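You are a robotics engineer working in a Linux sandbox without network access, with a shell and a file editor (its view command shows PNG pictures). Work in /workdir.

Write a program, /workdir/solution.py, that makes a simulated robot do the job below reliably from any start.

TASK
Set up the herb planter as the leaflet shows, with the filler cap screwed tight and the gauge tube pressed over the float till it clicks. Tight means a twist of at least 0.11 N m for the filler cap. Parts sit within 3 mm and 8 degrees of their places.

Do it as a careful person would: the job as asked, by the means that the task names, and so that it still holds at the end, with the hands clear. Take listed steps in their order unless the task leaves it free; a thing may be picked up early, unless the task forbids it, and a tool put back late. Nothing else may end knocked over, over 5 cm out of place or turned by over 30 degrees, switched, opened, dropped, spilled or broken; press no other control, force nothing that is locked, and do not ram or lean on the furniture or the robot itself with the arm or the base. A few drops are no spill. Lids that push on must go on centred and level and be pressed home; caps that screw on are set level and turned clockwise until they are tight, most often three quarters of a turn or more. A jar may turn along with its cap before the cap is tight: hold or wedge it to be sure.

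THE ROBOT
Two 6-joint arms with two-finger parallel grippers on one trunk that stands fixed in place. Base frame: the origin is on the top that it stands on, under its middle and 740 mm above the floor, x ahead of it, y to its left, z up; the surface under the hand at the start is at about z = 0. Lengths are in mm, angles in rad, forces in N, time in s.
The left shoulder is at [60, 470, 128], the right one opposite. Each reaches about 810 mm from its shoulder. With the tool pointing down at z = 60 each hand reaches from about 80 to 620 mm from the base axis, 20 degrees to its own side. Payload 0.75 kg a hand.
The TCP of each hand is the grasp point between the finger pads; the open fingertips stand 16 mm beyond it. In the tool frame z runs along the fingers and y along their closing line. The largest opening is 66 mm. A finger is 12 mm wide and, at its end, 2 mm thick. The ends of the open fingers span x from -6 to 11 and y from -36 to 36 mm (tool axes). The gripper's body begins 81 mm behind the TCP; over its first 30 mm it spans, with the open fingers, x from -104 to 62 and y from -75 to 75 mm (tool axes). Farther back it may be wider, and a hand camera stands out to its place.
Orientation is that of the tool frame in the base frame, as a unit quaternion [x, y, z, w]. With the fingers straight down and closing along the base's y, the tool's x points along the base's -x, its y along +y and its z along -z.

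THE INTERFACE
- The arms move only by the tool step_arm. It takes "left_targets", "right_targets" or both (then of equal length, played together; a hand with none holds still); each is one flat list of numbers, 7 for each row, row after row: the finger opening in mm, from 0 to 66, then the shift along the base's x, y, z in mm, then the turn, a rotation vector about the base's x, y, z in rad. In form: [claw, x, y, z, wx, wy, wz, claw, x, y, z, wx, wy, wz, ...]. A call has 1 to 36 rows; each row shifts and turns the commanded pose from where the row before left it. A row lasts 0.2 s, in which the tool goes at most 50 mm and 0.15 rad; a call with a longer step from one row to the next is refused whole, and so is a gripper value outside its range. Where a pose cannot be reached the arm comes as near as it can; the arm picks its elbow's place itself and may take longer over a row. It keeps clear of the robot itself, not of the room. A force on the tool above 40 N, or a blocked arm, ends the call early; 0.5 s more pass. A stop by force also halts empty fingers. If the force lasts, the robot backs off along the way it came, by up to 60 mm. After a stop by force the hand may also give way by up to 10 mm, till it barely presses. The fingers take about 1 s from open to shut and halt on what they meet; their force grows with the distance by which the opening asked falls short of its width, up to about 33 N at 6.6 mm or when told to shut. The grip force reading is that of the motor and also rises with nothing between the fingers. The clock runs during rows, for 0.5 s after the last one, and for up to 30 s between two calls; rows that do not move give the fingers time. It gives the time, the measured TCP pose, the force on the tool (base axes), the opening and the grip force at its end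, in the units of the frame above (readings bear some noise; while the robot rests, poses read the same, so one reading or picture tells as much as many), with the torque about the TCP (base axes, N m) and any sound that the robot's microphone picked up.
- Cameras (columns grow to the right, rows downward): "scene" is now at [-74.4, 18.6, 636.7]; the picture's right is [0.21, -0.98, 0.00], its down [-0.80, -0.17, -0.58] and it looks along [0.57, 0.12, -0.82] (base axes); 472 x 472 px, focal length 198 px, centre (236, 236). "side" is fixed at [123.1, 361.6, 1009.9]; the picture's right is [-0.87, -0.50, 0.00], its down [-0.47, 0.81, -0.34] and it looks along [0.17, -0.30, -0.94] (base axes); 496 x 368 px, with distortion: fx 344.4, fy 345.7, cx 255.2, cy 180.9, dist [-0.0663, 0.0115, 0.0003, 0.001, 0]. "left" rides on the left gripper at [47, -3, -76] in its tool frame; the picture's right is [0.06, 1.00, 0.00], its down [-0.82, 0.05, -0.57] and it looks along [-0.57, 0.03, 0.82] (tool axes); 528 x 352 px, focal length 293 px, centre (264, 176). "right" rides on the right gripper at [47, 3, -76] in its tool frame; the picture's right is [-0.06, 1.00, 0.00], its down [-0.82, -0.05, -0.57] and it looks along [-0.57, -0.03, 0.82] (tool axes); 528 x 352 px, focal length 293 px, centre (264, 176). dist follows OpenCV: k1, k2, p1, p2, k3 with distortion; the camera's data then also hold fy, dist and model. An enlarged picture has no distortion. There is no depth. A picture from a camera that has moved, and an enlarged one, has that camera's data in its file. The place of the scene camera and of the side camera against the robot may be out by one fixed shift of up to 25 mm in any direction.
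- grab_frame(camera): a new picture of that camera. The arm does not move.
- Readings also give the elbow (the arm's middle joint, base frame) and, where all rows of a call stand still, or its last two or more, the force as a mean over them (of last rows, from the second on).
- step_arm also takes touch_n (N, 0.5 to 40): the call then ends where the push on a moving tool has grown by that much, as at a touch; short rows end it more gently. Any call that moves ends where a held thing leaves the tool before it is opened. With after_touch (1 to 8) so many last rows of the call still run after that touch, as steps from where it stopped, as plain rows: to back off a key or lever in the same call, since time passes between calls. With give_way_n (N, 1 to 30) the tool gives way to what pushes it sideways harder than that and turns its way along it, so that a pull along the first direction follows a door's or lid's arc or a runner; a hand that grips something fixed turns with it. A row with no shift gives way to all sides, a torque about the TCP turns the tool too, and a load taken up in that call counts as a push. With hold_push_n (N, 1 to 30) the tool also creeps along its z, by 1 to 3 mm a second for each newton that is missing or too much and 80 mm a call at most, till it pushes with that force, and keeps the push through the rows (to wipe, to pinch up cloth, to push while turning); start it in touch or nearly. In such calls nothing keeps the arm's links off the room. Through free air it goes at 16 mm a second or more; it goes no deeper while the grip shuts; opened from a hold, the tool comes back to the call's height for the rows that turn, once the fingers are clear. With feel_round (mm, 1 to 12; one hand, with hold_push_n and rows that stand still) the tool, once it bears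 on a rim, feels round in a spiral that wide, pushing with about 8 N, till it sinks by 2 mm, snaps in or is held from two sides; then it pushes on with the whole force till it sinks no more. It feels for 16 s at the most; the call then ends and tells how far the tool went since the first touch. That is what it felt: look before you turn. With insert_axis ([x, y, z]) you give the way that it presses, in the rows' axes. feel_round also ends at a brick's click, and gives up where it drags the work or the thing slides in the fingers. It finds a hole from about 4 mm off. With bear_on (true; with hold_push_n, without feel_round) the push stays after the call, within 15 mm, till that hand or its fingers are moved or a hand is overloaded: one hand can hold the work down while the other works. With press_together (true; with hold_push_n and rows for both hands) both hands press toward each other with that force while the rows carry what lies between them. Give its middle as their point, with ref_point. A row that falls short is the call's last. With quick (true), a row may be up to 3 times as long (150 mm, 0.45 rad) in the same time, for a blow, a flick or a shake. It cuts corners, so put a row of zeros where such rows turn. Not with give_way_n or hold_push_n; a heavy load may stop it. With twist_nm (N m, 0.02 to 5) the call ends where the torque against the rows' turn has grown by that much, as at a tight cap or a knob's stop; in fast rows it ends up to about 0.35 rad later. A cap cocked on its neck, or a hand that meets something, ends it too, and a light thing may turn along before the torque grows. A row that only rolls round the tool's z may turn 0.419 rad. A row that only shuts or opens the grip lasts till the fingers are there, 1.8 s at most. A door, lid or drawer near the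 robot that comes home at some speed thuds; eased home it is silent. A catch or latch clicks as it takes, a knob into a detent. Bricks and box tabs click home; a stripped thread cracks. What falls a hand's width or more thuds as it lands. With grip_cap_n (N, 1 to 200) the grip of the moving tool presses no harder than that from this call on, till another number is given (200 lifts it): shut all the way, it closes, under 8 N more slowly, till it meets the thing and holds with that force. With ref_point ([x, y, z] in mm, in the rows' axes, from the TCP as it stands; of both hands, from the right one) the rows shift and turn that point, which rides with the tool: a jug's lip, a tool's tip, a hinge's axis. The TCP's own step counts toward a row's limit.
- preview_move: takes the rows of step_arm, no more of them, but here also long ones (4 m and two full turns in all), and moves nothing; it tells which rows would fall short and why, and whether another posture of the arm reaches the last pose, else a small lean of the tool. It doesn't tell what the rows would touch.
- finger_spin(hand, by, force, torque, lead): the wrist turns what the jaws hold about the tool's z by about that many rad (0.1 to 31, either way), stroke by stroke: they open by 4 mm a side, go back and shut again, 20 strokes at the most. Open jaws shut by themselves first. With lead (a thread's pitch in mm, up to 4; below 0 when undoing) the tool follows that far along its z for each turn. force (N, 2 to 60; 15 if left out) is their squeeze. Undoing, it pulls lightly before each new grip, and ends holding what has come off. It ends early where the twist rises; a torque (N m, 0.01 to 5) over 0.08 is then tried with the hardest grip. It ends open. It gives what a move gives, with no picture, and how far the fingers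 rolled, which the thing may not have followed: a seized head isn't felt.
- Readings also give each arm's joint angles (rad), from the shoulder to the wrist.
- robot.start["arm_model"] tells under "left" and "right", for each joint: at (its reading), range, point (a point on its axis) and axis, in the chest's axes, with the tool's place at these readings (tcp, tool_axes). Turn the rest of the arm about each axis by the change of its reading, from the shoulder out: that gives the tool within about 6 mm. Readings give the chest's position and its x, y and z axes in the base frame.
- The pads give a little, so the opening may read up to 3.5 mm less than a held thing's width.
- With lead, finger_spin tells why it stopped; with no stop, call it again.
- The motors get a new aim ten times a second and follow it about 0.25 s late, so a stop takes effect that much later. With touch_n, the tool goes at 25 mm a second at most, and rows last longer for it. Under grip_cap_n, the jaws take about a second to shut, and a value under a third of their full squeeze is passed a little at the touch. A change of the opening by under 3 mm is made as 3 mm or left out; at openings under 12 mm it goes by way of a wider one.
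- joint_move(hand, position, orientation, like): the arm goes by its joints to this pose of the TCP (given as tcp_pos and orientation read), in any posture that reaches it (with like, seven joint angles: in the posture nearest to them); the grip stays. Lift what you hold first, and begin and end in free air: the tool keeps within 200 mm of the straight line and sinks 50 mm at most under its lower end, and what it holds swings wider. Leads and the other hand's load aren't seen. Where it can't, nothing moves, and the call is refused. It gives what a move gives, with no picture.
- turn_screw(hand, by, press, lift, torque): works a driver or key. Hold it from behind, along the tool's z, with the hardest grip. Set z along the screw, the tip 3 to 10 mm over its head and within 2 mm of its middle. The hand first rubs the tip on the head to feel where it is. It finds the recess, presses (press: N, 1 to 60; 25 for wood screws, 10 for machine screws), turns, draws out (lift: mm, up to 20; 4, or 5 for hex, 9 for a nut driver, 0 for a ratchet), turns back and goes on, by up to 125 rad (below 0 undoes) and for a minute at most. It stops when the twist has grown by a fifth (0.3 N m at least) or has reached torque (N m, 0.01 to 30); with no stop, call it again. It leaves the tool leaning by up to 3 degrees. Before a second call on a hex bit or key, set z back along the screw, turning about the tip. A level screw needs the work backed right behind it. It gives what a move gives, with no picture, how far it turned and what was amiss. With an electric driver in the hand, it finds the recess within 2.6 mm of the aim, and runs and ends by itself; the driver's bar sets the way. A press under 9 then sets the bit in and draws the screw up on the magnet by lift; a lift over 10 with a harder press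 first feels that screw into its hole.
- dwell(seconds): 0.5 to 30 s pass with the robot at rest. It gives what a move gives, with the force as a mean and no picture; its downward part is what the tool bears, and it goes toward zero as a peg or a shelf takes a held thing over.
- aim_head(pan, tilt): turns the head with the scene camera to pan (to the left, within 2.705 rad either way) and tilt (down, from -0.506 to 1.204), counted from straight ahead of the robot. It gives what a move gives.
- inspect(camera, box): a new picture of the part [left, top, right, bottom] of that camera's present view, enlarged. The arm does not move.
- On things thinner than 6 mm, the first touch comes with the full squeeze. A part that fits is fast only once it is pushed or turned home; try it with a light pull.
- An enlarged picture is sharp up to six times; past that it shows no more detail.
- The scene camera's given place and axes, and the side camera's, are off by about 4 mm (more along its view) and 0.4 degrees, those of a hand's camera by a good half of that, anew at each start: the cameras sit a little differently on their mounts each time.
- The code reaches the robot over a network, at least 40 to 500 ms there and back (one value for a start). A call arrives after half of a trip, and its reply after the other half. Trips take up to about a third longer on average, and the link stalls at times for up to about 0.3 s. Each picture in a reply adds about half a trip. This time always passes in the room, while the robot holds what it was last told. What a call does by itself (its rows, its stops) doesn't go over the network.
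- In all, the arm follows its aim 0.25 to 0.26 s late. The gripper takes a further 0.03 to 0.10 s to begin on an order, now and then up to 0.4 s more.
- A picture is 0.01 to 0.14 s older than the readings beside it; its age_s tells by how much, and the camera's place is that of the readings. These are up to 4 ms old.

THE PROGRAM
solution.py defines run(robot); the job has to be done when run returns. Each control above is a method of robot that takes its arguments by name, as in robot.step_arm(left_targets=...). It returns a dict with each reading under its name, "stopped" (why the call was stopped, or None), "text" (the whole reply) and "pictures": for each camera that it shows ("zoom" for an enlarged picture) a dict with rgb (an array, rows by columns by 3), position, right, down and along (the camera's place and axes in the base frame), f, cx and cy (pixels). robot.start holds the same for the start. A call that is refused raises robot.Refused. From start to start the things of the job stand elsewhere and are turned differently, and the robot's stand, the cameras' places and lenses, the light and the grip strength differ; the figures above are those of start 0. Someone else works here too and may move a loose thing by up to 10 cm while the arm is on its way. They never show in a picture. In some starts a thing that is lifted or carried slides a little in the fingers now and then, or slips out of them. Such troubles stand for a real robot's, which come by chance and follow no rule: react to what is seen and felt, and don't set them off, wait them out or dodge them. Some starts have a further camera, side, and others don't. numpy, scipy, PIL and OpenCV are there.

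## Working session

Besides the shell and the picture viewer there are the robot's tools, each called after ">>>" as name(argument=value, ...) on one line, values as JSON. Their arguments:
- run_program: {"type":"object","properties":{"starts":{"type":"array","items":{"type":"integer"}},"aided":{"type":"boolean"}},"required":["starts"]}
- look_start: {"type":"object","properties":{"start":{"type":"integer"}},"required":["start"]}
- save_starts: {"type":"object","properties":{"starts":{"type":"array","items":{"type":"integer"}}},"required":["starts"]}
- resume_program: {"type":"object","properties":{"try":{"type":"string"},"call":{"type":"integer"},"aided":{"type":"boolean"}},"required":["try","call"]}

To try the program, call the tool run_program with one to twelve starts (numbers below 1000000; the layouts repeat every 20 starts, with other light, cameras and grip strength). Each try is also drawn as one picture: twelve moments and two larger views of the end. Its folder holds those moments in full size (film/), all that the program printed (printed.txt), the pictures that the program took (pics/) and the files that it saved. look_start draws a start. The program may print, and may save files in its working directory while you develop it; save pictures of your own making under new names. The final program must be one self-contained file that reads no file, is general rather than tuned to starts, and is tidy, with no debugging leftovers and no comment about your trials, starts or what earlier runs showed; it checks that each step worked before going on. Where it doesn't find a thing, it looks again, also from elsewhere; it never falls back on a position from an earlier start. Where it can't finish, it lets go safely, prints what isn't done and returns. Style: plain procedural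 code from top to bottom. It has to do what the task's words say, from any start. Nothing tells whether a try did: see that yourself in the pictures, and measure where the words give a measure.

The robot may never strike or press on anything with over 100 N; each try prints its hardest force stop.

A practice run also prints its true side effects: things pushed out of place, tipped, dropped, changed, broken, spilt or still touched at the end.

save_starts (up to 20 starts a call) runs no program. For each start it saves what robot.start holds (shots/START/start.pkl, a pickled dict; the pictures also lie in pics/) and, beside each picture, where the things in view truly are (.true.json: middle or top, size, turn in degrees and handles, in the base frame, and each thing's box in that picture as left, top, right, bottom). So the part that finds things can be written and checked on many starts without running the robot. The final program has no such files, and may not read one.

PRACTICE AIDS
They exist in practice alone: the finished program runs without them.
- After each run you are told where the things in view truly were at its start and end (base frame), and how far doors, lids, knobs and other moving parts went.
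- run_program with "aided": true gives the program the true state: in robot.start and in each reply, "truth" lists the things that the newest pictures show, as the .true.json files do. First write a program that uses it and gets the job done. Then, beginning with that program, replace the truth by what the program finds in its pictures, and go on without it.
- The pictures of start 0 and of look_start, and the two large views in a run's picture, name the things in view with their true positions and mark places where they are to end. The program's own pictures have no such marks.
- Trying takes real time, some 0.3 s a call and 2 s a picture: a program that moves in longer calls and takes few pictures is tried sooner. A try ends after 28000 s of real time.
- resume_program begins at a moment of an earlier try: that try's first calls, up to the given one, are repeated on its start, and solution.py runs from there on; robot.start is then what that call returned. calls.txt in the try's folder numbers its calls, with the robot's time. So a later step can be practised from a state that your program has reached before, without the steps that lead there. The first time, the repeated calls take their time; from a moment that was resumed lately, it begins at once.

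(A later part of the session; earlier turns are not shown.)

```bash
cd /workdir && cat dev/src/01* dev/src/02* dev/src/03*
```

```text
"""Sets up the herb planter as its leaflet shows: cap, pots, markers, cloches, float, gauge tube.

Every thing has a small shape model whose outline is fitted to the pictures. One Kalman filter
holds the poses of the things and the errors of the arms and cameras. Lengths are in mm, angles
in rad, and poses are 4 x 4 matrices; a thing's origin is the middle of its foot.
"""
import cv2
import numpy as np
from scipy.spatial import ConvexHull

HANDS = ("left", "right")
UP = np.array([0.0, 0.0, 1.0])

# The leaflet, in the planter's axes: x runs toward the two necks, y toward the marker slots.
COLOURS = ("orange", "blue", "yellow")
STEPS = ("cap", "orange pot", "blue pot", "yellow pot", "orange marker", "blue marker", "yellow marker",
         "cloche 1", "cloche 2", "cloche 3", "float", "tube")
BAYS = (-105.0, -35.0, 35.0)
HOLE_Y, SLOT_Y = -16.0, 37.0
NECK, COLLAR = (110.0, -26.0), (110.0, 29.0)
DECK, SLOT_TOP, NECK_TOP, COLLAR_TOP = 56.0, 70.0, 66.0, 64.0
TRAY_FLOOR = 5.0
LEAD, STROKE, TWIST = 3.0, 1.5, 0.17

# For each kind: radius and height, and the share of its outline that a picture needs to show.
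# For the parts also: width and force of the grip, height of the fingertips on the part, and the
# heights of its foot where it clears its place, where it passes the rim and where it comes to rest.
KINDS = {
    "planter": dict(radius=155, height=70, need=0.56),
    "leaflet": dict(radius=250, height=265, need=0.4),
    "cap": dict(radius=16, height=16.3, need=0.44, width=32, force=200, hold=4, entry=66, rim=66, rest=62.4),
    "pot": dict(radius=24.5, height=60, need=0.5, width=49, force=11, hold=36, entry=56, rim=56, rest=22),
    "marker": dict(radius=19, height=80, need=0.55, width=5.5, force=200, hold=62, entry=70, rim=70, rest=56),
    "cloche": dict(radius=28.5, height=64, need=0.42, width=15, force=15, hold=53, entry=82, rim=68, rest=56),
    "float": dict(radius=8, height=59, need=0.36, width=12, force=11, hold=44, entry=64, rim=57, rest=44),
    "tube": dict(radius=11, height=66, need=0.26, width=22, force=15, hold=49, entry=103, rim=64, rest=57),
}
VAGUE = {"cloche": 4.0, "tube": 1.5, "cap": 2.0}
FOOTPRINTS = {"planter": ((0, 0), (145, 56)), "leaflet": ((400, 0), (400, 210))}

# The arms: joints in use, half the dead band that friction gives each, its sag, and its give for 1 N mm.
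JOINTS = [0, 1, 3, 4, 5, 6]
DEAD_BAND = np.array([1.5, 11.0, 6.0, 2.5, 3.5, 2.0]) * 1e-3
SAG = np.array([0.0, 12.0, 8.0, 10.0, 10.0, 0.0]) * 1e-3
GIVE = np.array([4.0, 3.5, 3.6, 8.0, 8.0, 8.0]) * 1e-6
OPEN, FINGERTIP = 66.0, 16.0
PAD = np.array([0.5, 0.0, 11.0])


class Trouble(Exception):
    """A step did not work out."""


# ---------------------------------------------------------------- geometry

def turn(vector):
    return cv2.Rodrigues(np.array(vector, float))[0]


def pose(place, axes=np.eye(3)):
    frame = np.eye(4)
    frame[:3, :3], frame[:3, 3] = axes, place
    return frame


def upright(place, yaw):
    return pose(place, turn(yaw * UP))


def inverse(frame):
    return pose(-frame[:3, 3] @ frame[:3, :3], frame[:3, :3].T)


def apply(frame, points):
    return np.asarray(points, float) @ frame[:3, :3].T + frame[:3, 3]


def shifted(frame, shift):
    return pose(frame[:3, 3] + shift, frame[:3, :3])


def nudged(frame, step):
    """The pose shifted by step[:3] and turned about its own origin by step[3:]."""
    return pose(frame[:3, 3] + step[:3], turn(step[3:]) @ frame[:3, :3])


def gap(target, frame):
    """The step that nudges frame onto target."""
    axes = target[:3, :3] @ frame[:3, :3].T
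    spin = (axes - axes.T)[[2, 0, 1], [1, 2, 0]] / 2
    if np.trace(axes) < 2.9999:
        spin = cv2.Rodrigues(axes)[0].ravel()
    return np.concatenate([target[:3, 3] - frame[:3, 3], spin])


def length(vector):
    return np.linalg.norm(vector, axis=-1)


def wrap(angle):
    return (angle + np.pi) % (2 * np.pi) - np.pi


def heading(vector):
    return np.arctan2(vector[1], vector[0])


def lean(frame):
    return np.arccos(np.clip(frame[2, 2], -1, 1))


def lying(frame):
    return lean(frame) > 0.8


# ---------------------------------------------------------------- shapes

def lathe(*profile, at=(0.0, 0.0)):
    """Corners of a round body from its (radius, height) pairs."""
    angles = np.linspace(0, 2 * np.pi, 40, endpoint=False)
    return np.vstack([np.c_[at[0] + r * np.cos(angles), at[1] + r * np.sin(angles), np.full(40, z)]
                      for r, z in profile])


def block(half_x, half_y, *heights, at=(0.0, 0.0)):
    """Points round the edges of a box."""
    steps = np.linspace(-1, 1, 15)
    rim = [(x, y) for x in steps for y in steps if max(abs(x), abs(y)) == 1]
    return np.array([(at[0] + x * half_x, at[1] + y * half_y, z) for z in heights for x, y in rim])


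def piece(corners, cue=None, role="solid", samples=48):
    """A convex piece. A solid hides what is behind it; a hole, a ring and glass do not."""
    made = dict(corners=corners, cue=cue, role=role, samples=samples)
    if role == "solid":
        made["planes"] = np.unique(ConvexHull(corners).equations.round(4), axis=0)
        made["middle"] = corners.mean(0)
        made["reach"] = length(corners - made["middle"]).max()
    return made


def shape(kind, colour=None):
    if kind == "cap":
        return [piece(lathe((16.15, 0.0), (16.15, 14.9), (14.9, 16.25)), "knurl", samples=90)]
    if kind == "pot":
        return [piece(lathe((24.65, 33.8), (24.7, 45.2), (23.9, 46.2)), colour, samples=90),
                piece(lathe((17.2, 0.0), (23.0, 33.8)), colour, samples=80),
                piece(lathe((21.3, 46.2)), colour, "hole"),
                piece(lathe((9, 52), (15, 56), (15, 60)), role="glass")]
    if kind == "marker":
        return [piece(block(18.6, 2.9, 56.8, 79.8), colour, samples=70),
                piece(block(6.78, 2.82, 0.0, 57.8), colour, samples=110)]
    if kind == "cloche":
        return [piece(lathe((7.35, 51.1), (7.9, 63.2), (6.9, 64.2)), "green", samples=70),
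                piece(lathe((28.0, 2.2)), "band", "ring", samples=70),
                piece(lathe((28.15, 1), (27.5, 32), (27.1, 39), (25.2, 45), (19.9, 49), (10, 51)), "dome", "glass", 90)]
    if kind == "float":
        return [piece(lathe((6.3, 44.0), (6.3, 54.7), (3.3, 59.0)), "red", samples=90),
                piece(lathe((8.0, 0.3), (8.0, 17.5), (4.3, 22.2)), "cork", samples=50),
                piece(lathe((2.6, 21), (2.6, 44)))]
    if kind == "tube":
        return ([piece(lathe((11.4, z)), "line", "ring") for z in (33.9, 46.3, 58.6)]
                + [piece(lathe((11.3, 63.7)), "band", "ring"),
                   piece(lathe((11.2, 0.0), (11.2, 65.3)), "glass", "glass", samples=60)])
    if kind == "leaflet":
        sheet = [(depth + 0.577 * z, y, z) for depth in (0, 2) for y in np.linspace(-210, 210, 22)
                 for z in np.linspace(3, 263, 14)]
        return [piece(np.array(sheet), "paper", samples=200)]
    pieces = [piece(block(144.5, 55.5, DECK - 5.7, DECK - 0.5), "white", samples=0),
              piece(block(145.05, 56.05, DECK), "white", "glass", samples=220),
              piece(block(145.05, 56.05, DECK - 5.7), "hem", "glass", samples=220),
              piece(block(143, 54, 0, DECK - 6)),
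              piece(lathe((7.7, NECK_TOP - 0.3), at=NECK), "white", "hole", samples=24),
              piece(lathe((11.25, COLLAR_TOP - 0.3), at=COLLAR), "white", "hole", samples=36),
              piece(lathe((11, DECK), (11, NECK_TOP - 0.5), at=NECK)),
              piece(lathe((14.5, DECK), (14.5, COLLAR_TOP - 0.5), at=COLLAR))]
    for x in BAYS:
        pieces += [piece(lathe((22, DECK), (22, DECK - 5.7), at=(x, HOLE_Y)), "white", "hole", samples=40),
                   piece(block(7.2, 3.2, SLOT_TOP, at=(x, SLOT_Y)), "white", "hole", samples=24),
                   piece(block(10.5, 6.5, DECK, SLOT_TOP - 0.2, at=(x, SLOT_Y)))]
    return pieces


def gripper_shape(opening):
    """Fingers, their slides and the gripper's body, in tool axes."""
    finger = np.array([(6.9, 0.36, 17.06), (-2.47, -0.03, 16.15), (6.9, 2.05, 17.06), (-2.47, 2.05, 16.15),
                       (16.88, 4.67, -30), (-19.37, 4.67, -30), (16.88, 20.8, -30), (-19.37, 26.77, -30)])
    root = block(22, 13, -81, -29, at=(-1, 18))
    slide = block(21, 18, -81, -36, at=(6, 24))
    pieces = [piece(block(83, 75, -200, -82, at=(-21, 0)))]
    for side in (-1, 1):
        for corners, cue in ((finger, "black"), (root, None), (slide, None)):
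            pieces.append(piece((corners + [0, opening / 2, 0]) * [1, side, 1], cue, samples=140))
    return pieces


# ---------------------------------------------------------------- what is known

# An arm's share of the filter: joint offsets, flex, stand, camera mount, and this posture's play.
OFFSET, FLEX, STAND, MOUNT, PLAY = (np.arange(6) + 6 * k for k in range(5))
ARM_DOUBT = np.array([0.015, 0.025, 0.025, 0.04, 0.04, 0.07] + [0.01, 0.015, 0.04, 0.04, 0.03, 0.03]
                     + [0.7] * 3 + [0.002] * 3 + [2.5] * 3 + [0.005] * 3 + [0.0006] * 6)


def camera_axes(picture):
    u, _, v = np.linalg.svd(np.c_[picture["right"], picture["down"], picture["along"]])
    return pose(picture["position"], u @ v)


def new_arm(start, hand, first):
    model = start["arm_model"][hand]
    points = np.array(model["point"])[JOINTS]
    signs = np.where([1, 0, 0, 1, 0, 1], np.sign(model["axis"][0][2]), 1.0)
    upper = points[2] - points[1]
    outward = turn(signs[0] * model["at"][0] * UP)[:, 0]
    bend = np.arctan2(upper @ outward, upper[2]) - model["at"][1]
    limits = np.array(model["range"])[JOINTS]
    limits[[2, 4], 0] = bend + 0.3, 0.2  # elbow and wrist are never quite straight
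    tool = pose(start[hand + "_tcp_pos"], np.array(model["tool_axes"]).T)
    return dict(slots=first + np.arange(30), signs=signs, limits=limits, bend=bend,
                shoulder=points[1] + np.round(start["chest position"]), upper=length(upper),
                fore=length(points[4] - points[2]), wrist=length(model["tcp"] - points[4]),
                mount=inverse(tool) @ camera_axes(start["pictures"][hand]),
                wound=np.zeros(6), push=0.0, grip=OPEN, parked=False)


def new_world(robot):
    start = robot.start
    world = dict(robot=robot, things={}, white={}, scene=np.arange(60, 66),
                 arms={hand: new_arm(start, hand, 30 * k) for k, hand in enumerate(HANDS)},
                 lens=dict(start["pictures"]))
    listed = [(kind, kind, None) for kind in ("planter", "leaflet", "cap", "float", "tube")]
    for number, colour in enumerate(COLOURS, 1):
        listed += [(colour + " pot", "pot", colour), (colour + " marker", "marker", colour),
                   (f"cloche {number}", "cloche", None)]
    for k, (name, kind, colour) in enumerate(listed):
        world["things"][name] = dict(KINDS[kind], name=name, kind=kind, pieces=shape(kind, colour),
                                     slots=66 + 6 * k + np.arange(6), pose=None, on=None, fast=False, turned=0.0,
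                                     grips=[], in_holder=kind in ("marker", "float", "tube"))
    doubt = np.concatenate([ARM_DOUBT, ARM_DOUBT, [13] * 3, [0.008] * 3, np.zeros(6 * len(listed))])
    world["state"], world["cov"] = np.zeros(len(doubt)), np.diag(doubt ** 2)
    take_readings(world, start)
    for arm in world["arms"].values():
        arm["goal"] = arm["joints"]
    return world


def take_readings(world, reply):
    world["reply"] = reply
    for hand, arm in world["arms"].items():
        joints = np.array(reply[hand + "_joint angles"])[JOINTS] * arm["signs"]
        frame, rates = forward(arm, joints)
        rest = reply[hand + "_tcp_pos"] - frame[:3, 3]
        arm["joints"] = joints + rates[:3].T @ np.linalg.solve(rates[:3] @ rates[:3].T + 1e5 * np.eye(3), rest)
        arm["opening"] = reply[hand + "_width"]


def forward(arm, joints):
    """The tool's pose at these joint angles, and how it changes with each of them."""
    waist = turn(joints[0] * UP)
    side = waist[:, 1]
    fore = turn((joints[1] + joints[2]) * side) @ waist
    rolled = fore @ turn(joints[3] * UP)
    axes = rolled @ turn([0, joints[4], 0]) @ turn(joints[5] * UP)
    elbow = arm["shoulder"] + arm["upper"] * turn((joints[1] + arm["bend"]) * side)[:, 2]
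    wrist = elbow + arm["fore"] * fore[:, 2]
    tcp = wrist + arm["wrist"] * axes[:, 2]
    spins = np.array([UP, side, side, fore[:, 2], rolled[:, 1], axes[:, 2]])
    levers = tcp - np.array([arm["shoulder"], arm["shoulder"], elbow, wrist, wrist, wrist])
    return pose(tcp, axes), np.vstack([np.cross(spins, levers).T, spins.T])


def backward(arm, frame):
    """Joint angles for a tool pose, elbow up; a pose too far off gives a stretched arm."""
    reach = frame[:3, 3] - arm["wrist"] * frame[:3, 2] - arm["shoulder"]
    upper, fore = arm["upper"], arm["fore"]
    fold = np.arccos(np.clip((reach @ reach - upper ** 2 - fore ** 2) / (2 * upper * fore), -1, 1))
    pitch = np.arctan2(length(reach[:2]), reach[2]) - np.arctan2(fore * np.sin(fold), upper + fore * np.cos(fold))
    rest = (turn(heading(reach) * UP) @ turn([0, pitch + fold, 0])).T @ frame[:3, :3]
    return np.array([heading(reach), pitch - arm["bend"], fold + arm["bend"], heading(rest[:, 2]),
                     lean(rest), np.arctan2(rest[2, 1], -rest[2, 0])])


def loads(frame, rates, offset=(0, 0, -120)):
    """How hard a weight at this point of the tool pulls on each joint, for a lever of 300 mm."""
    return -(rates[2] + np.cross(rates[3:].T, frame[:3, :3] @ offset)[:, 2]) / 300


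def tool_pose(world, hand, joints=None, state=None):
    """Where the tool truly is at these readings."""
    arm = world["arms"][hand]
    joints = arm["joints"] if joints is None else joints
    errors = (world["state"] if state is None else state)[arm["slots"]]
    frame, rates = forward(arm, joints)
    weight = loads(frame, rates)
    bent = joints + errors[OFFSET] + errors[PLAY]
    bent[1:5] += errors[FLEX[:4]] * weight[1:5]
    bent[3:5] += errors[FLEX[4:]] * (loads(frame, rates, (-30, 0, -120)) - weight)[3:5]
    return nudged(pose(arm["shoulder"]), errors[STAND]) @ shifted(forward(arm, bent)[0], -arm["shoulder"])


def joints_for(world, hand, frame):
    """The readings at which the tool truly has this pose."""
    arm = world["arms"][hand]
    wanted = backward(arm, frame)
    joints = wanted.copy()
    for _ in range(3):
        joints += wrap(wanted - backward(arm, tool_pose(world, hand, joints)))
    return joints


def camera_pose(world, camera, state=None):
    state = world["state"] if state is None else state
    if camera == "scene":
        return nudged(camera_axes(world["lens"]["scene"]), state[world["scene"]])
    return tool_pose(world, camera, state=state) @ mount_pose(world, camera, state)


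def mount_pose(world, hand, state):
    arm = world["arms"][hand]
    return nudged(arm["mount"], state[arm["slots"][MOUNT]])


def own_pose(world, thing, state=None):
    """A thing's pose on what bears it: the table, the planter or a hand."""
    state = world["state"] if state is None else state
    return nudged(thing["pose"], state[thing["slots"]]) if len(thing["slots"]) else thing["pose"]


def thing_pose(world, thing, state=None):
    frame = own_pose(world, thing, state)
    if thing["on"] in HANDS:
        return tool_pose(world, thing["on"], state=state) @ frame
    if thing["on"] == "planter":
        return own_pose(world, world["things"]["planter"], state) @ frame
    return frame


def forget(world, slots, doubt):
    world["state"][slots] = 0
    world["cov"][slots, :] = 0
    world["cov"][:, slots] = 0
    loosen(world, slots, doubt)


def loosen(world, slots, doubt):
    """Adds doubt: a list of deviations, or a matrix whose columns are independent errors."""
    doubt = np.diag(doubt) if np.ndim(doubt) == 1 else doubt
    world["cov"][np.ix_(slots, slots)] += doubt @ doubt.T


def assume(world, thing, on, frame, doubt):
    thing["on"], thing["pose"] = on, frame
    forget(world, thing["slots"], doubt)


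def seen_from(world, camera, thing, state):
    """A thing's pose in a camera's axes, and how it changes with the state."""
    def relative(values):
        if thing["on"] == camera:
            return inverse(mount_pose(world, camera, values)) @ own_pose(world, thing, values)
        return inverse(camera_pose(world, camera, values)) @ thing_pose(world, thing, values)

    shares = {"scene": world["scene"], "planter": world["things"]["planter"]["slots"], None: [],
              **{hand: arm["slots"] for hand, arm in world["arms"].items()}}
    frame, rates = relative(state), np.zeros((6, len(state)))
    for slot in {*thing["slots"], *shares[camera], *shares[thing["on"]]}:
        moved = state.copy()
        moved[slot] += 1e-4
        rates[:, slot] = gap(relative(moved), frame) / 1e-4
    return frame, rates


def absorb(world, camera, thing, fit, limit=np.inf):
    """Kalman update from a fitted outline; a fit that is too much of a surprise is left out."""
    state, cov = world["state"], world["cov"]
    size = max(thing["radius"], thing["height"] / 2)
    flaws = np.c_[np.diag([0.08] * 3 + [0.12 / size] * 3), np.append(fit["frame"][:3, 3], [0] * 3) * 0.2 / size]
    flaws = VAGUE.get(thing["kind"], 1.0) * fit["rows"] @ flaws
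    noise = np.eye(6) + flaws @ flaws.T
    guess = state
    for _ in range(3):
        frame, rates = seen_from(world, camera, thing, guess)
        rates = fit["rows"] @ rates
        news = rates @ (guess - state) - fit["rest"] - fit["rows"] @ gap(frame, fit["frame"])
        spread = np.linalg.inv(rates @ cov @ rates.T + noise)
        gain = cov @ rates.T @ spread
        guess, before = state + gain @ news, guess
        if np.abs(guess - before).max() < 0.5:
            break
    fit["surprise"] = news @ spread @ news
    if fit["surprise"] > limit:
        return False
    keep = np.eye(len(state)) - gain @ rates
    world["state"], world["cov"] = guess, keep @ cov @ keep.T + gain @ noise @ gain.T
    return True
```

```bash
cd /workdir && cat dev/src/04* dev/src/05*
```

```text
# ---------------------------------------------------------------- outlines in pictures

# For each cue: the mix of red, green and blue that stands out, a good contrast in that mix, the
# half width of a ring (0 for an edge), the outline's roughness, and the test for its colour.
CUES = {
    "white": ((0, 0.3, 0.7), 30, 0, 0.11, lambda r, g, b: (b > 0.6 * r) & (r > 0.75 * g) & (b > 40)),
    "hem": ((1, -0.65, 0), 14, 0, 0.11, lambda r, g, b: r > 0.8 * g),
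    "paper": ((-1, 0, 1), 14, 0, 0.11, lambda r, g, b: (b > 0.72 * r) & (r > 0.9 * g) & (b > 40)),
    "black": ((-2, 0, 1), 60, 0, 0.11, lambda r, g, b: r < 150),
    "knurl": ((-0.4, -0.4, -0.2), 24, 0, 0.28, lambda r, g, b: (r < 85) & (r < 1.45 * b + 10) & (g < 1.25 * r + 4)),
    "orange": ((1, -1, 0), 22, 0, 0.11, lambda r, g, b: (g < 0.6 * r) & (g > 0.2 * r) & (b < 0.42 * r) & (r > 30)),
    "yellow": ((0, 1, -1), 25, 0, 0.11, lambda r, g, b: (b < 0.48 * g) & (g > 0.62 * r) & (g < 1.05 * r) & (r > 30)),
    "blue": ((-1, 0, 1), 25, 0, 0.11, lambda r, g, b: (b > 1.4 * r + 4) & (b > 1.1 * g)),
    "red": ((1, -1, 0), 35, 0, 0.14, lambda r, g, b: (g < 0.42 * r) & (b > 0.4 * g) & (r > 25)),
    "green": ((-1, 1, 0), 12, 0, 0.16, lambda r, g, b: (g > 1.18 * r) & (b > 0.65 * g) & (b < 1.1 * g) & (g > 22)),
    "cork": ((0.85, 0, -1), 13, 0, 0.16, lambda r, g, b: (r > 1.45 * b) & (g > 0.5 * r)),
    "glass": ((-2, 1, 0), 14, 0, 0.11, lambda r, g, b: g > 0.7 * r),
    "dome": ((-1.5, 0.5, 0), 18, 0, 0.25, lambda r, g, b: (r < 1.5 * g) & (g > 22)),
    "band": ((-2, 1.2, 0), 12, 2.4, 0.3, lambda r, g, b: g > 0.8 * r),
    "line": ((-1, -0.5, 1), 10, 1.2, 0.18, lambda r, g, b: b > 0.4 * r),
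}


def take_view(world, camera, point=None, radius=None):
    """A picture, enlarged to this radius round a point if one is given."""
    robot, lens = world["robot"], world["lens"][camera]
    size = np.array(lens["rgb"].shape[1::-1])
    share = 1.0
    if point is not None:
        point = apply(inverse(camera_pose(world, camera)), point)
        share = np.clip(2 * radius * lens["f"] / max(point[2], 1) / size[1], 1 / 6, 1)
    if share > 0.9:
        picture = robot.grab_frame(camera=camera)["pictures"][camera]
    else:
        corner = np.clip(pixels(lens, point) - share * size / 2, 0, size * (1 - share))
        box = [int(v) for v in (*corner, *(corner + share * size))]
        picture = robot.inspect(camera=camera, box=box)["pictures"]["zoom"]
    return dict(picture, camera=camera, cues={})


def pixels(view, points):
    return points[..., :2] / np.maximum(points[..., 2:], 1) * view["f"] + [view["cx"] - 0.5, view["cy"] - 0.5]


def sample(image, places):
    places = places.astype(np.float32)
    return cv2.remap(image, places[..., 0], places[..., 1], cv2.INTER_LINEAR, borderMode=cv2.BORDER_REPLICATE)


def cue_images(world, view, cue, blur):
    """The picture in the cue's mix of colours, and a weight where it has the cue's colour, larger in shade."""
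    if (cue, blur) not in view["cues"]:
        rgb = cv2.GaussianBlur(view["rgb"].astype(np.float32), (0, 0), 0.8) / world["white"].get(view["camera"], 1)
        mix, *_, test = CUES[cue]
        fits = test(*rgb.transpose(2, 0, 1)) / np.clip(cv2.blur(rgb.max(2), (11, 11)) / 110 + 0.15, 0.45, 1)
        fits[[0, -1]] = fits[:, [0, -1]] = 0
        view["cues"][cue, blur] = cv2.GaussianBlur(rgb @ np.float32(mix), (0, 0), blur + 0.01), fits
    return view["cues"][cue, blur]


def gripper(world, hand):
    arm = world["arms"][hand]
    if abs(arm.get("shaped", -1) - arm["opening"]) > 0.15:
        arm["shaped"], arm["pieces"] = arm["opening"], gripper_shape(arm["opening"])
    return dict(name=hand, kind="gripper", pieces=arm["pieces"], slots=[], pose=np.eye(4), on=hand, in_holder=False,
                radius=40.0, height=0.0, need=0.8)


def hidden(solid, eye, points, margin, beyond=1.0):
    """Which lines of sight from the eye to the points pass through the solid, grown by a margin."""
    rays = points - eye
    result = length(np.cross(solid["middle"] - eye, rays)) < (solid["reach"] + 3) * length(rays)
    if result.any():
        slope = rays[result] @ solid["planes"][:, :3].T + 1e-9
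        cross = (margin - solid["planes"] @ np.append(eye, 1)) / slope
        enter = np.where(slope < 0, cross, 0).max(1)
        result[result] = enter < np.minimum(np.where(slope > 0, cross, beyond).min(1), beyond)
    return result


def piece_outline(part, frame, eye):
    """Points along a piece's outline (own axes) and their outward normals in the picture."""
    corners = part["corners"]
    if part["role"] == "hole" and corners[0, 2] != corners[-1, 2]:
        top, bottom = np.split(corners, 2)
        corners = np.where((((eye - top) * (top - top.mean(0))).sum(1) > 0)[:, None], top, bottom)
    seen = apply(frame, corners)
    corners, seen = corners[seen[:, 2] > 8], seen[seen[:, 2] > 8]
    if len(seen) < 4:
        return np.zeros((0, 3)), np.zeros((0, 2))
    flat = seen[:, :2] / seen[:, 2:]
    begin = cv2.convexHull((flat * 1000).astype(np.float32), returnPoints=False).ravel()
    end = np.roll(begin, -1)
    spans = length(corners[end] - corners[begin]) + 1e-9
    along = (np.arange(part["samples"]) + 0.5) / part["samples"] * spans.sum()
    edge = np.searchsorted(np.cumsum(spans), along)
    back = ((np.cumsum(spans)[edge] - along) / spans[edge])[:, None]
    normals = (flat[end] - flat[begin])[edge] @ [[0, -1], [1, 0]]
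    normals *= (-1 if part["role"] == "hole" else 1) / (length(normals)[:, None] + 1e-12)
    return back * corners[begin[edge]] + (1 - back) * corners[end[edge]], normals


def outline(view, thing, frame, screens=()):
    """The visible outline of a thing at this pose in the camera's axes: (cue, points, normals) each."""
    eye = inverse(frame)[:3, 3]
    parts = [part for part in thing["pieces"] if part["cue"]]
    traced = [piece_outline(part, frame, eye) for part in parts]
    points, normals = (np.vstack(arrays) for arrays in zip(*traced))
    owner = np.repeat(np.arange(len(parts)), [len(found) for found, _ in traced])
    cues = np.array([part["cue"] for part in parts])[owner]
    keep = points[:, 2] > (24 if thing["in_holder"] else -25)
    facing = np.abs((points * (eye - points))[:, :2].sum(1)) > 0.5 * length(points[:, :2]) * length((eye - points)[:, :2])
    roles = np.array([part["role"] for part in parts])[owner]
    keep &= (facing | (roles != "ring")) & (((eye - points)[:, 2] > 0.2 * length(eye - points)) | (roles != "hole"))
    for solid in thing["pieces"]:
        if solid["role"] == "solid":
            other = np.array([part is not solid for part in parts])[owner] & (roles != "hole")
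            alike = other & (cues == solid["cue"])
            keep[other] &= ~hidden(solid, eye, points[other], -0.2)
            keep[alike] &= ~hidden(solid, eye, points[alike], 0.3, 3.0)
    for solid, placed in screens:
        keep[keep] = ~hidden(solid, placed[:3, 3], apply(placed @ frame, points[keep]), 1.0)
    if screens:
        places = pixels(view, apply(frame, points))
        keep &= ((places > 4) & (places < np.array(view["rgb"].shape[1::-1]) - 5)).all(1)
    return [(cue, points[keep & (cues == cue)], normals[keep & (cues == cue)]) for cue in sorted(set(cues[keep]))]


def screens_for(world, camera, thing):
    """The solids that may hide a thing, each with the camera's pose in its axes."""
    eye = camera_pose(world, camera)
    screens = []
    for other in [*world["things"].values(), *(gripper(world, hand) for hand in HANDS)]:
        if other["name"] != thing["name"] and other["pose"] is not None:
            placed = inverse(thing_pose(world, other)) @ eye
            screens += [(part, placed) for part in other["pieces"] if part["role"] == "solid"]
    return screens


def response(world, view, cue, places, normals, scale, span):
    """How well the cue shows at these pixels, 1 for a good contrast; scale is in pixels a mm."""
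    contrast, ring = CUES[cue][1:3]
    image, fits = cue_images(world, view, cue, int(ring * scale / 2) / 2)
    step = normals * max(span, ring * scale)
    inner, outer = sample(image, places - step), sample(image, places + step)
    if ring:
        rise = sample(image, places) - (inner + outer) / 2 - np.abs(inner - outer) / 2
        return rise * sample(fits, places) / contrast
    return (inner - outer) * sample(fits, places - step - normals) / contrast


def slide(world, view, thing, frame, shifts, step, screens=(), likely=1e3):
    """Tries the outline at each shift (camera axes), favouring those of a likely length;
    gives score and pose of the best two that lie apart."""
    scores, count = np.zeros(len(shifts)), 0
    for cue, points, normals in outline(view, thing, frame, screens):
        seen = apply(frame, points[::2])
        scale = view["f"] / np.median(seen[:, 2])
        places = pixels(view, seen + shifts[:, None])
        scores += np.clip(response(world, view, cue, places, normals[::2], scale, max(1.5, step * scale)), -0.5, 1).sum(1)
        count += len(seen)
    scores *= 1 - 0.2 * np.minimum(length(shifts) / likely, 1) ** 2
    best = np.argmax(scores)
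    second = np.argmax(scores * (length(shifts - shifts[best]) > 6 * step))
    return [(scores[k] / (count + 5), shifted(frame, shifts[k])) for k in (best, second)]


def grid(axes, reach, step):
    """Shifts over a square that two axes span."""
    ticks = np.arange(-int(reach / step), int(reach / step) + 1) * step
    return np.stack(np.meshgrid(ticks, ticks), -1).reshape(-1, 2) @ axes


def edges_near(world, view, traced, frame, reach):
    """For each point of an outline: the offset in pixels to its edge, that edge's strength,
    the offset's rate of change with the pose and with a swelling of the outline, and its noise."""
    found = []
    for cue, points, normals in traced:
        seen = apply(frame, points)
        scale = view["f"] / seen[:, 2]
        half = np.ceil(max(2.5, reach * np.median(scale)))
        ticks = np.arange(-half - 0.5, half + 0.6, 0.5)
        places = pixels(view, seen)[:, None] + normals[:, None] * ticks[:, None]
        values = response(world, view, cue, places, normals[:, None], np.median(scale), 1.5)
        peak = 1 + np.argmax((values * np.exp(-0.5 * (ticks / half) ** 2))[:, 1:-1], 1)
        for _ in range(2):
            near = np.take_along_axis(values, peak[:, None] + [-1, 0, 1], 1)
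            peak = np.clip(peak + np.argmax(near, 1) - 1, 1, len(ticks) - 2)
        before, top, after = np.take_along_axis(values, peak[:, None] + [-1, 0, 1], 1).T
        offsets = ticks[peak] + np.clip((before - after) / np.minimum(before - 2 * top + after, -1e-6), -1, 1) / 4
        across = np.c_[normals, -(normals * seen[:, :2]).sum(1) / seen[:, 2]] * scale[:, None]
        rates = np.c_[across, np.cross(seen - frame[:3, 3], across), 0.3 + 0.08 * scale]
        found.append((offsets, np.where(top >= np.maximum(before, after), top, 0), rates,
                      0.35 + scale * CUES[cue][3]))
    return [np.concatenate(column) for column in zip(*found)]


def fit_outline(world, view, thing, frame, prior, screens, reaches=(3.0, 2.0, 1.2, 0.8)):
    """Pulls a thing's outline onto the picture's edges. Gives the pose in the camera's axes,
    the share of the outline that is borne out, and what the picture tells about that pose."""
    stiffness = np.eye(7)
    stiffness[:6, :6] = np.linalg.inv(prior)
    first, swell = frame, 0.0
    for reach in reaches:
        traced = outline(view, thing, frame, screens)
        if sum(len(points) for _, points, _ in traced) < 14:
            return None
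        offsets, strength, rates, sigma = edges_near(world, view, traced, frame, reach)
        tolerance = sigma * max(1.0, 1.2 * reach)
        offsets, step = offsets - swell * rates[:, 6], np.zeros(7)
        for _ in range(6):
            weights = np.clip(2 * strength - 0.6, 0, 1) / (1 + ((offsets - rates @ step) / tolerance) ** 2) ** 2 / sigma ** 2
            step = np.linalg.solve(rates.T @ (rates * weights[:, None]) + stiffness,
                                   rates.T @ (weights * offsets) - stiffness @ np.append(gap(frame, first), swell))
        frame, swell = nudged(frame, step[:6]), swell + step[6]
    misses = rates @ step - offsets
    system = np.c_[rates[:, 6], rates[:, :6], misses] * np.sqrt(weights)[:, None]
    system = np.linalg.qr(np.vstack([system, [1, 0, 0, 0, 0, 0, 0, swell]]), mode="r")
    good = (strength > 0.35) & (np.abs(misses) < 1.5 * sigma)
    return dict(frame=frame, rows=system[1:7, 1:7], rest=system[1:7, 7], support=good.sum() / (len(good) + 4),
                count=good.sum())


def borne_out(thing, fit, clearly=False):
    """Whether a picture bears a fit out; one that lies far from where it was expected has to do so clearly."""
    return bool(fit) and fit["support"] > thing["need"] + 0.12 * (clearly or fit.get("far", False)) and fit["count"] > 18


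def fit_near(world, view, thing, slack=0.0):
    """Fits a thing near where it is believed to be, or up to slack farther off."""
    camera = view["camera"]
    frame, rates = seen_from(world, camera, thing, world["state"])
    prior = rates @ world["cov"] @ rates.T
    screens = screens_for(world, camera, thing)
    reach = min(3.5 * np.sqrt(np.linalg.eigvalsh(prior[:3, :3])[-1]) + 2.5, 45) + slack
    step = max(0.8, reach / 28)
    axes = np.eye(3)[:2] if thing["on"] == camera else camera_pose(world, camera)[:2, :3]
    score, nearby = slide(world, view, thing, frame, grid(axes, reach, step), step, screens, reach - slack)[0]
    prior = 4 * prior + np.diag([0.3] * 3 + [0.003] * 3) ** 2
    prior[:3, :3] += 4 * axes.T @ axes
    reaches = (8.0, 5.0) if reach > 12 and thing["kind"] == "planter" else ()
    fit = score > 0.1 and fit_outline(world, view, thing, nearby, prior, screens, reaches + (3.0, 2.0, 1.2, 0.8))
    if fit:
        fit["far"] = length(gap(fit["frame"], frame)[:3]) > 6
    return fit


# ---------------------------------------------------------------- moving

def command(world, control, **arguments):
    """Calls a control of the robot, takes in its readings and tells why it stopped, if it did."""
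    before = {hand: arm["joints"] for hand, arm in world["arms"].items()}
    try:
        take_readings(world, getattr(world["robot"], control)(**arguments))
    except world["robot"].Refused as refusal:
        for arm in world["arms"].values():
            let_be(arm)
        raise Trouble(refusal) from refusal
    for hand, arm in world["arms"].items():
        moved = np.abs(arm["joints"] - before[hand])
        forget(world, arm["slots"][PLAY[moved > 0.0007]], ARM_DOUBT[PLAY[moved > 0.0007]])
        loosen(world, arm["slots"][OFFSET], [0.0008 * min(moved.max(), 1)] * 6)
        if held_by(world, hand) and any(sound in str(world["reply"].get("heard")) for sound in ("click", "snap")):
            held_by(world, hand)["fast"] = True
    return world["reply"]["stopped"]


def aim_for(arm):
    """The pose to ask for so that the joints rest at their goal against friction, sag and a push downward."""
    frame, rates = forward(arm, arm["goal"])
    return forward(arm, arm["goal"] + arm["wound"] - SAG * loads(frame, rates) - GIVE * rates[2] * arm["push"])[0]


def play(world, hand, steps, **options):
    """Sends the steps as rows, and two more for the arm to come to rest; tells why it stopped, if it did."""
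    arm, rows = world["arms"][hand], []
    arm["parked"] = False
    for step in [*steps, np.zeros(6), np.zeros(6)]:
        parts = int(max(length(step[:3]) / 49, length(step[3:]) / 0.148)) + 1
        rows += [[arm["grip"], *(step / parts)]] * parts
    for first in range(0, len(rows), 36):
        stopped = command(world, "step_arm", **{hand + "_targets": np.ravel(rows[first:first + 36]).tolist()}, **options)
        if stopped or "hold_push_n" in options:
            let_be(arm)
            return stopped
    return None


def drive(world, hand, path, push=0.0):
    """Takes the joints along a path, a row for each point."""
    arm, steps = world["arms"][hand], []
    for joints in path:
        before = aim_for(arm)
        moving = np.abs(joints - arm["goal"]) > 0.0008
        arm["wound"] = np.where(moving, DEAD_BAND * np.sign(joints - arm["goal"]), arm["wound"])
        arm["goal"], arm["push"] = np.where(moving, joints, arm["goal"]), push
        steps.append(gap(aim_for(arm), before))
    stopped = play(world, hand, steps)
    if stopped:
        raise Trouble(stopped)


def relax(world, hand):
    """Takes the strain out of the arm where it stands."""
    arm = world["arms"][hand]
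    before = aim_for(arm)
    let_be(arm)
    play(world, hand, [gap(aim_for(arm), before)])


def let_be(arm):
    """Takes the arm's present posture as its goal."""
    arm["goal"], arm["wound"], arm["push"] = arm["joints"], np.zeros(6), 0.0


def joint_room(arm, joints):
    """How far the joints are from their limits."""
    return min((joints - arm["limits"][:, 0]).min(), (arm["limits"][:, 1] - joints).min())


def line(world, hand, frame, pace=36.0, trust=1.0):
    """Moves the tool straight to a pose, by up to pace mm a row, with a soft start and end.
    The share trust of what it then falls short is taken for the arm's lasting lag."""
    arm = world["arms"][hand]
    first, last = arm["goal"], joints_for(world, hand, frame)
    if joint_room(arm, last) < -0.05:
        raise Trouble(f"the {hand} hand does not reach there")
    begin, end = forward(arm, first)[0], forward(arm, last)[0]
    step = gap(end, begin)
    count = int(max(length(step[:3]) / pace, length(step[3:]) / 0.125, np.abs(last - first).max() / 0.14)) + 2
    speeds = np.minimum(np.minimum(np.arange(1, count + 1) / 2, np.arange(count, 0, -1) / 3), 1)
    path = [backward(arm, pose(begin[:3, 3] + share * step[:3], forward(arm, first + share * (last - first))[0][:3, :3]))
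            for share in np.cumsum(speeds) / speeds.sum()]
    drive(world, hand, path)
    arm["goal"] = arm["goal"] + trust * (arm["joints"] - arm["goal"])


def settle(world, hand, frame, point=(0, 0, FINGERTIP), within=1.0):
    """Corrects the tool in free air till a point of it is in place."""
    for _ in range(4):
        here = tool_pose(world, hand)
        if length((apply(frame, point) - apply(here, point)) * [1, 1, 0.6]) < within and length(gap(frame, here)[3:]) < 0.02:
            break
        line(world, hand, frame, pace=10, trust=0.5)


def set_grip(world, hand, opening, force=200):
    arm = world["arms"][hand]
    arm["grip"] = float(min(opening, OPEN))
    play(world, hand, [np.zeros(6)], grip_cap_n=force)


def held_by(world, hand):
    return next((thing for thing in world["things"].values() if thing["on"] == hand), None)


def within_reach(arm, frame):
    """The pose, drawn in toward the shoulder as far as the arm needs."""
    reach = frame[:3, 3] - arm["wrist"] * frame[:3, 2] - arm["shoulder"]
    most = np.sqrt((0.965 * (arm["upper"] + arm["fore"])) ** 2 - reach[2] ** 2)
    return shifted(frame, reach * [1, 1, 0] * min(most / length(reach[:2]) - 1, 0))


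def raised(world, hand, frame, below):
    """The pose lifted till all that hangs so far below the TCP passes over the things on the table."""
    tops = [thing_pose(world, thing)[2, 3] + thing["height"] for thing in world["things"].values()
            if thing["pose"] is not None and thing["on"] not in HANDS and thing["kind"] != "leaflet"]
    return within_reach(world["arms"][hand], shifted(frame, UP * max(max(tops + [90]) + 22 + below - frame[2, 3], 0)))


def aloft(world, hand, frame):
    """The pose raised for what the hand holds, as nearly as the joints allow."""
    load = held_by(world, hand)
    frame = raised(world, hand, frame, length(own_pose(world, load)[:3, 3]) if load else FINGERTIP)
    return tool_pose(world, hand, np.clip(joints_for(world, hand, frame), *world["arms"][hand]["limits"].T))


def travel(world, hand, frame):
    """Moves up, across and down to a pose."""
    for stop in (aloft(world, hand, tool_pose(world, hand)), aloft(world, hand, frame), frame):
        if length(gap(stop, tool_pose(world, hand)) * [1, 1, 1, 100, 100, 100]) > 8:
            line(world, hand, stop)


def tool_axes(yaw, tilt):
    """Fingers down, the camera looking toward the heading yaw, and the fingers tilted that way."""
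    return turn(yaw * UP) @ np.diag([-1.0, 1, -1]) @ turn([0, -tilt, 0])


def park(world, hand):
    """Takes an empty hand aside, to where its camera watches the planter."""
    arm = world["arms"][hand]
    if arm["parked"]:
        return
    side = np.sign(arm["shoulder"][1])
    planter = world["things"]["planter"]
    middle = np.array([350.0, 140 * side, 0]) if planter["pose"] is None else thing_pose(world, planter)[:3, 3]
    place = np.array([340, middle[1] + 400 * side, 250])
    travel(world, hand, pose(place, tool_axes(heading(middle - place), 0.5)))
    if arm["grip"] < OPEN:
        set_grip(world, hand, OPEN)
    arm["parked"] = True
```

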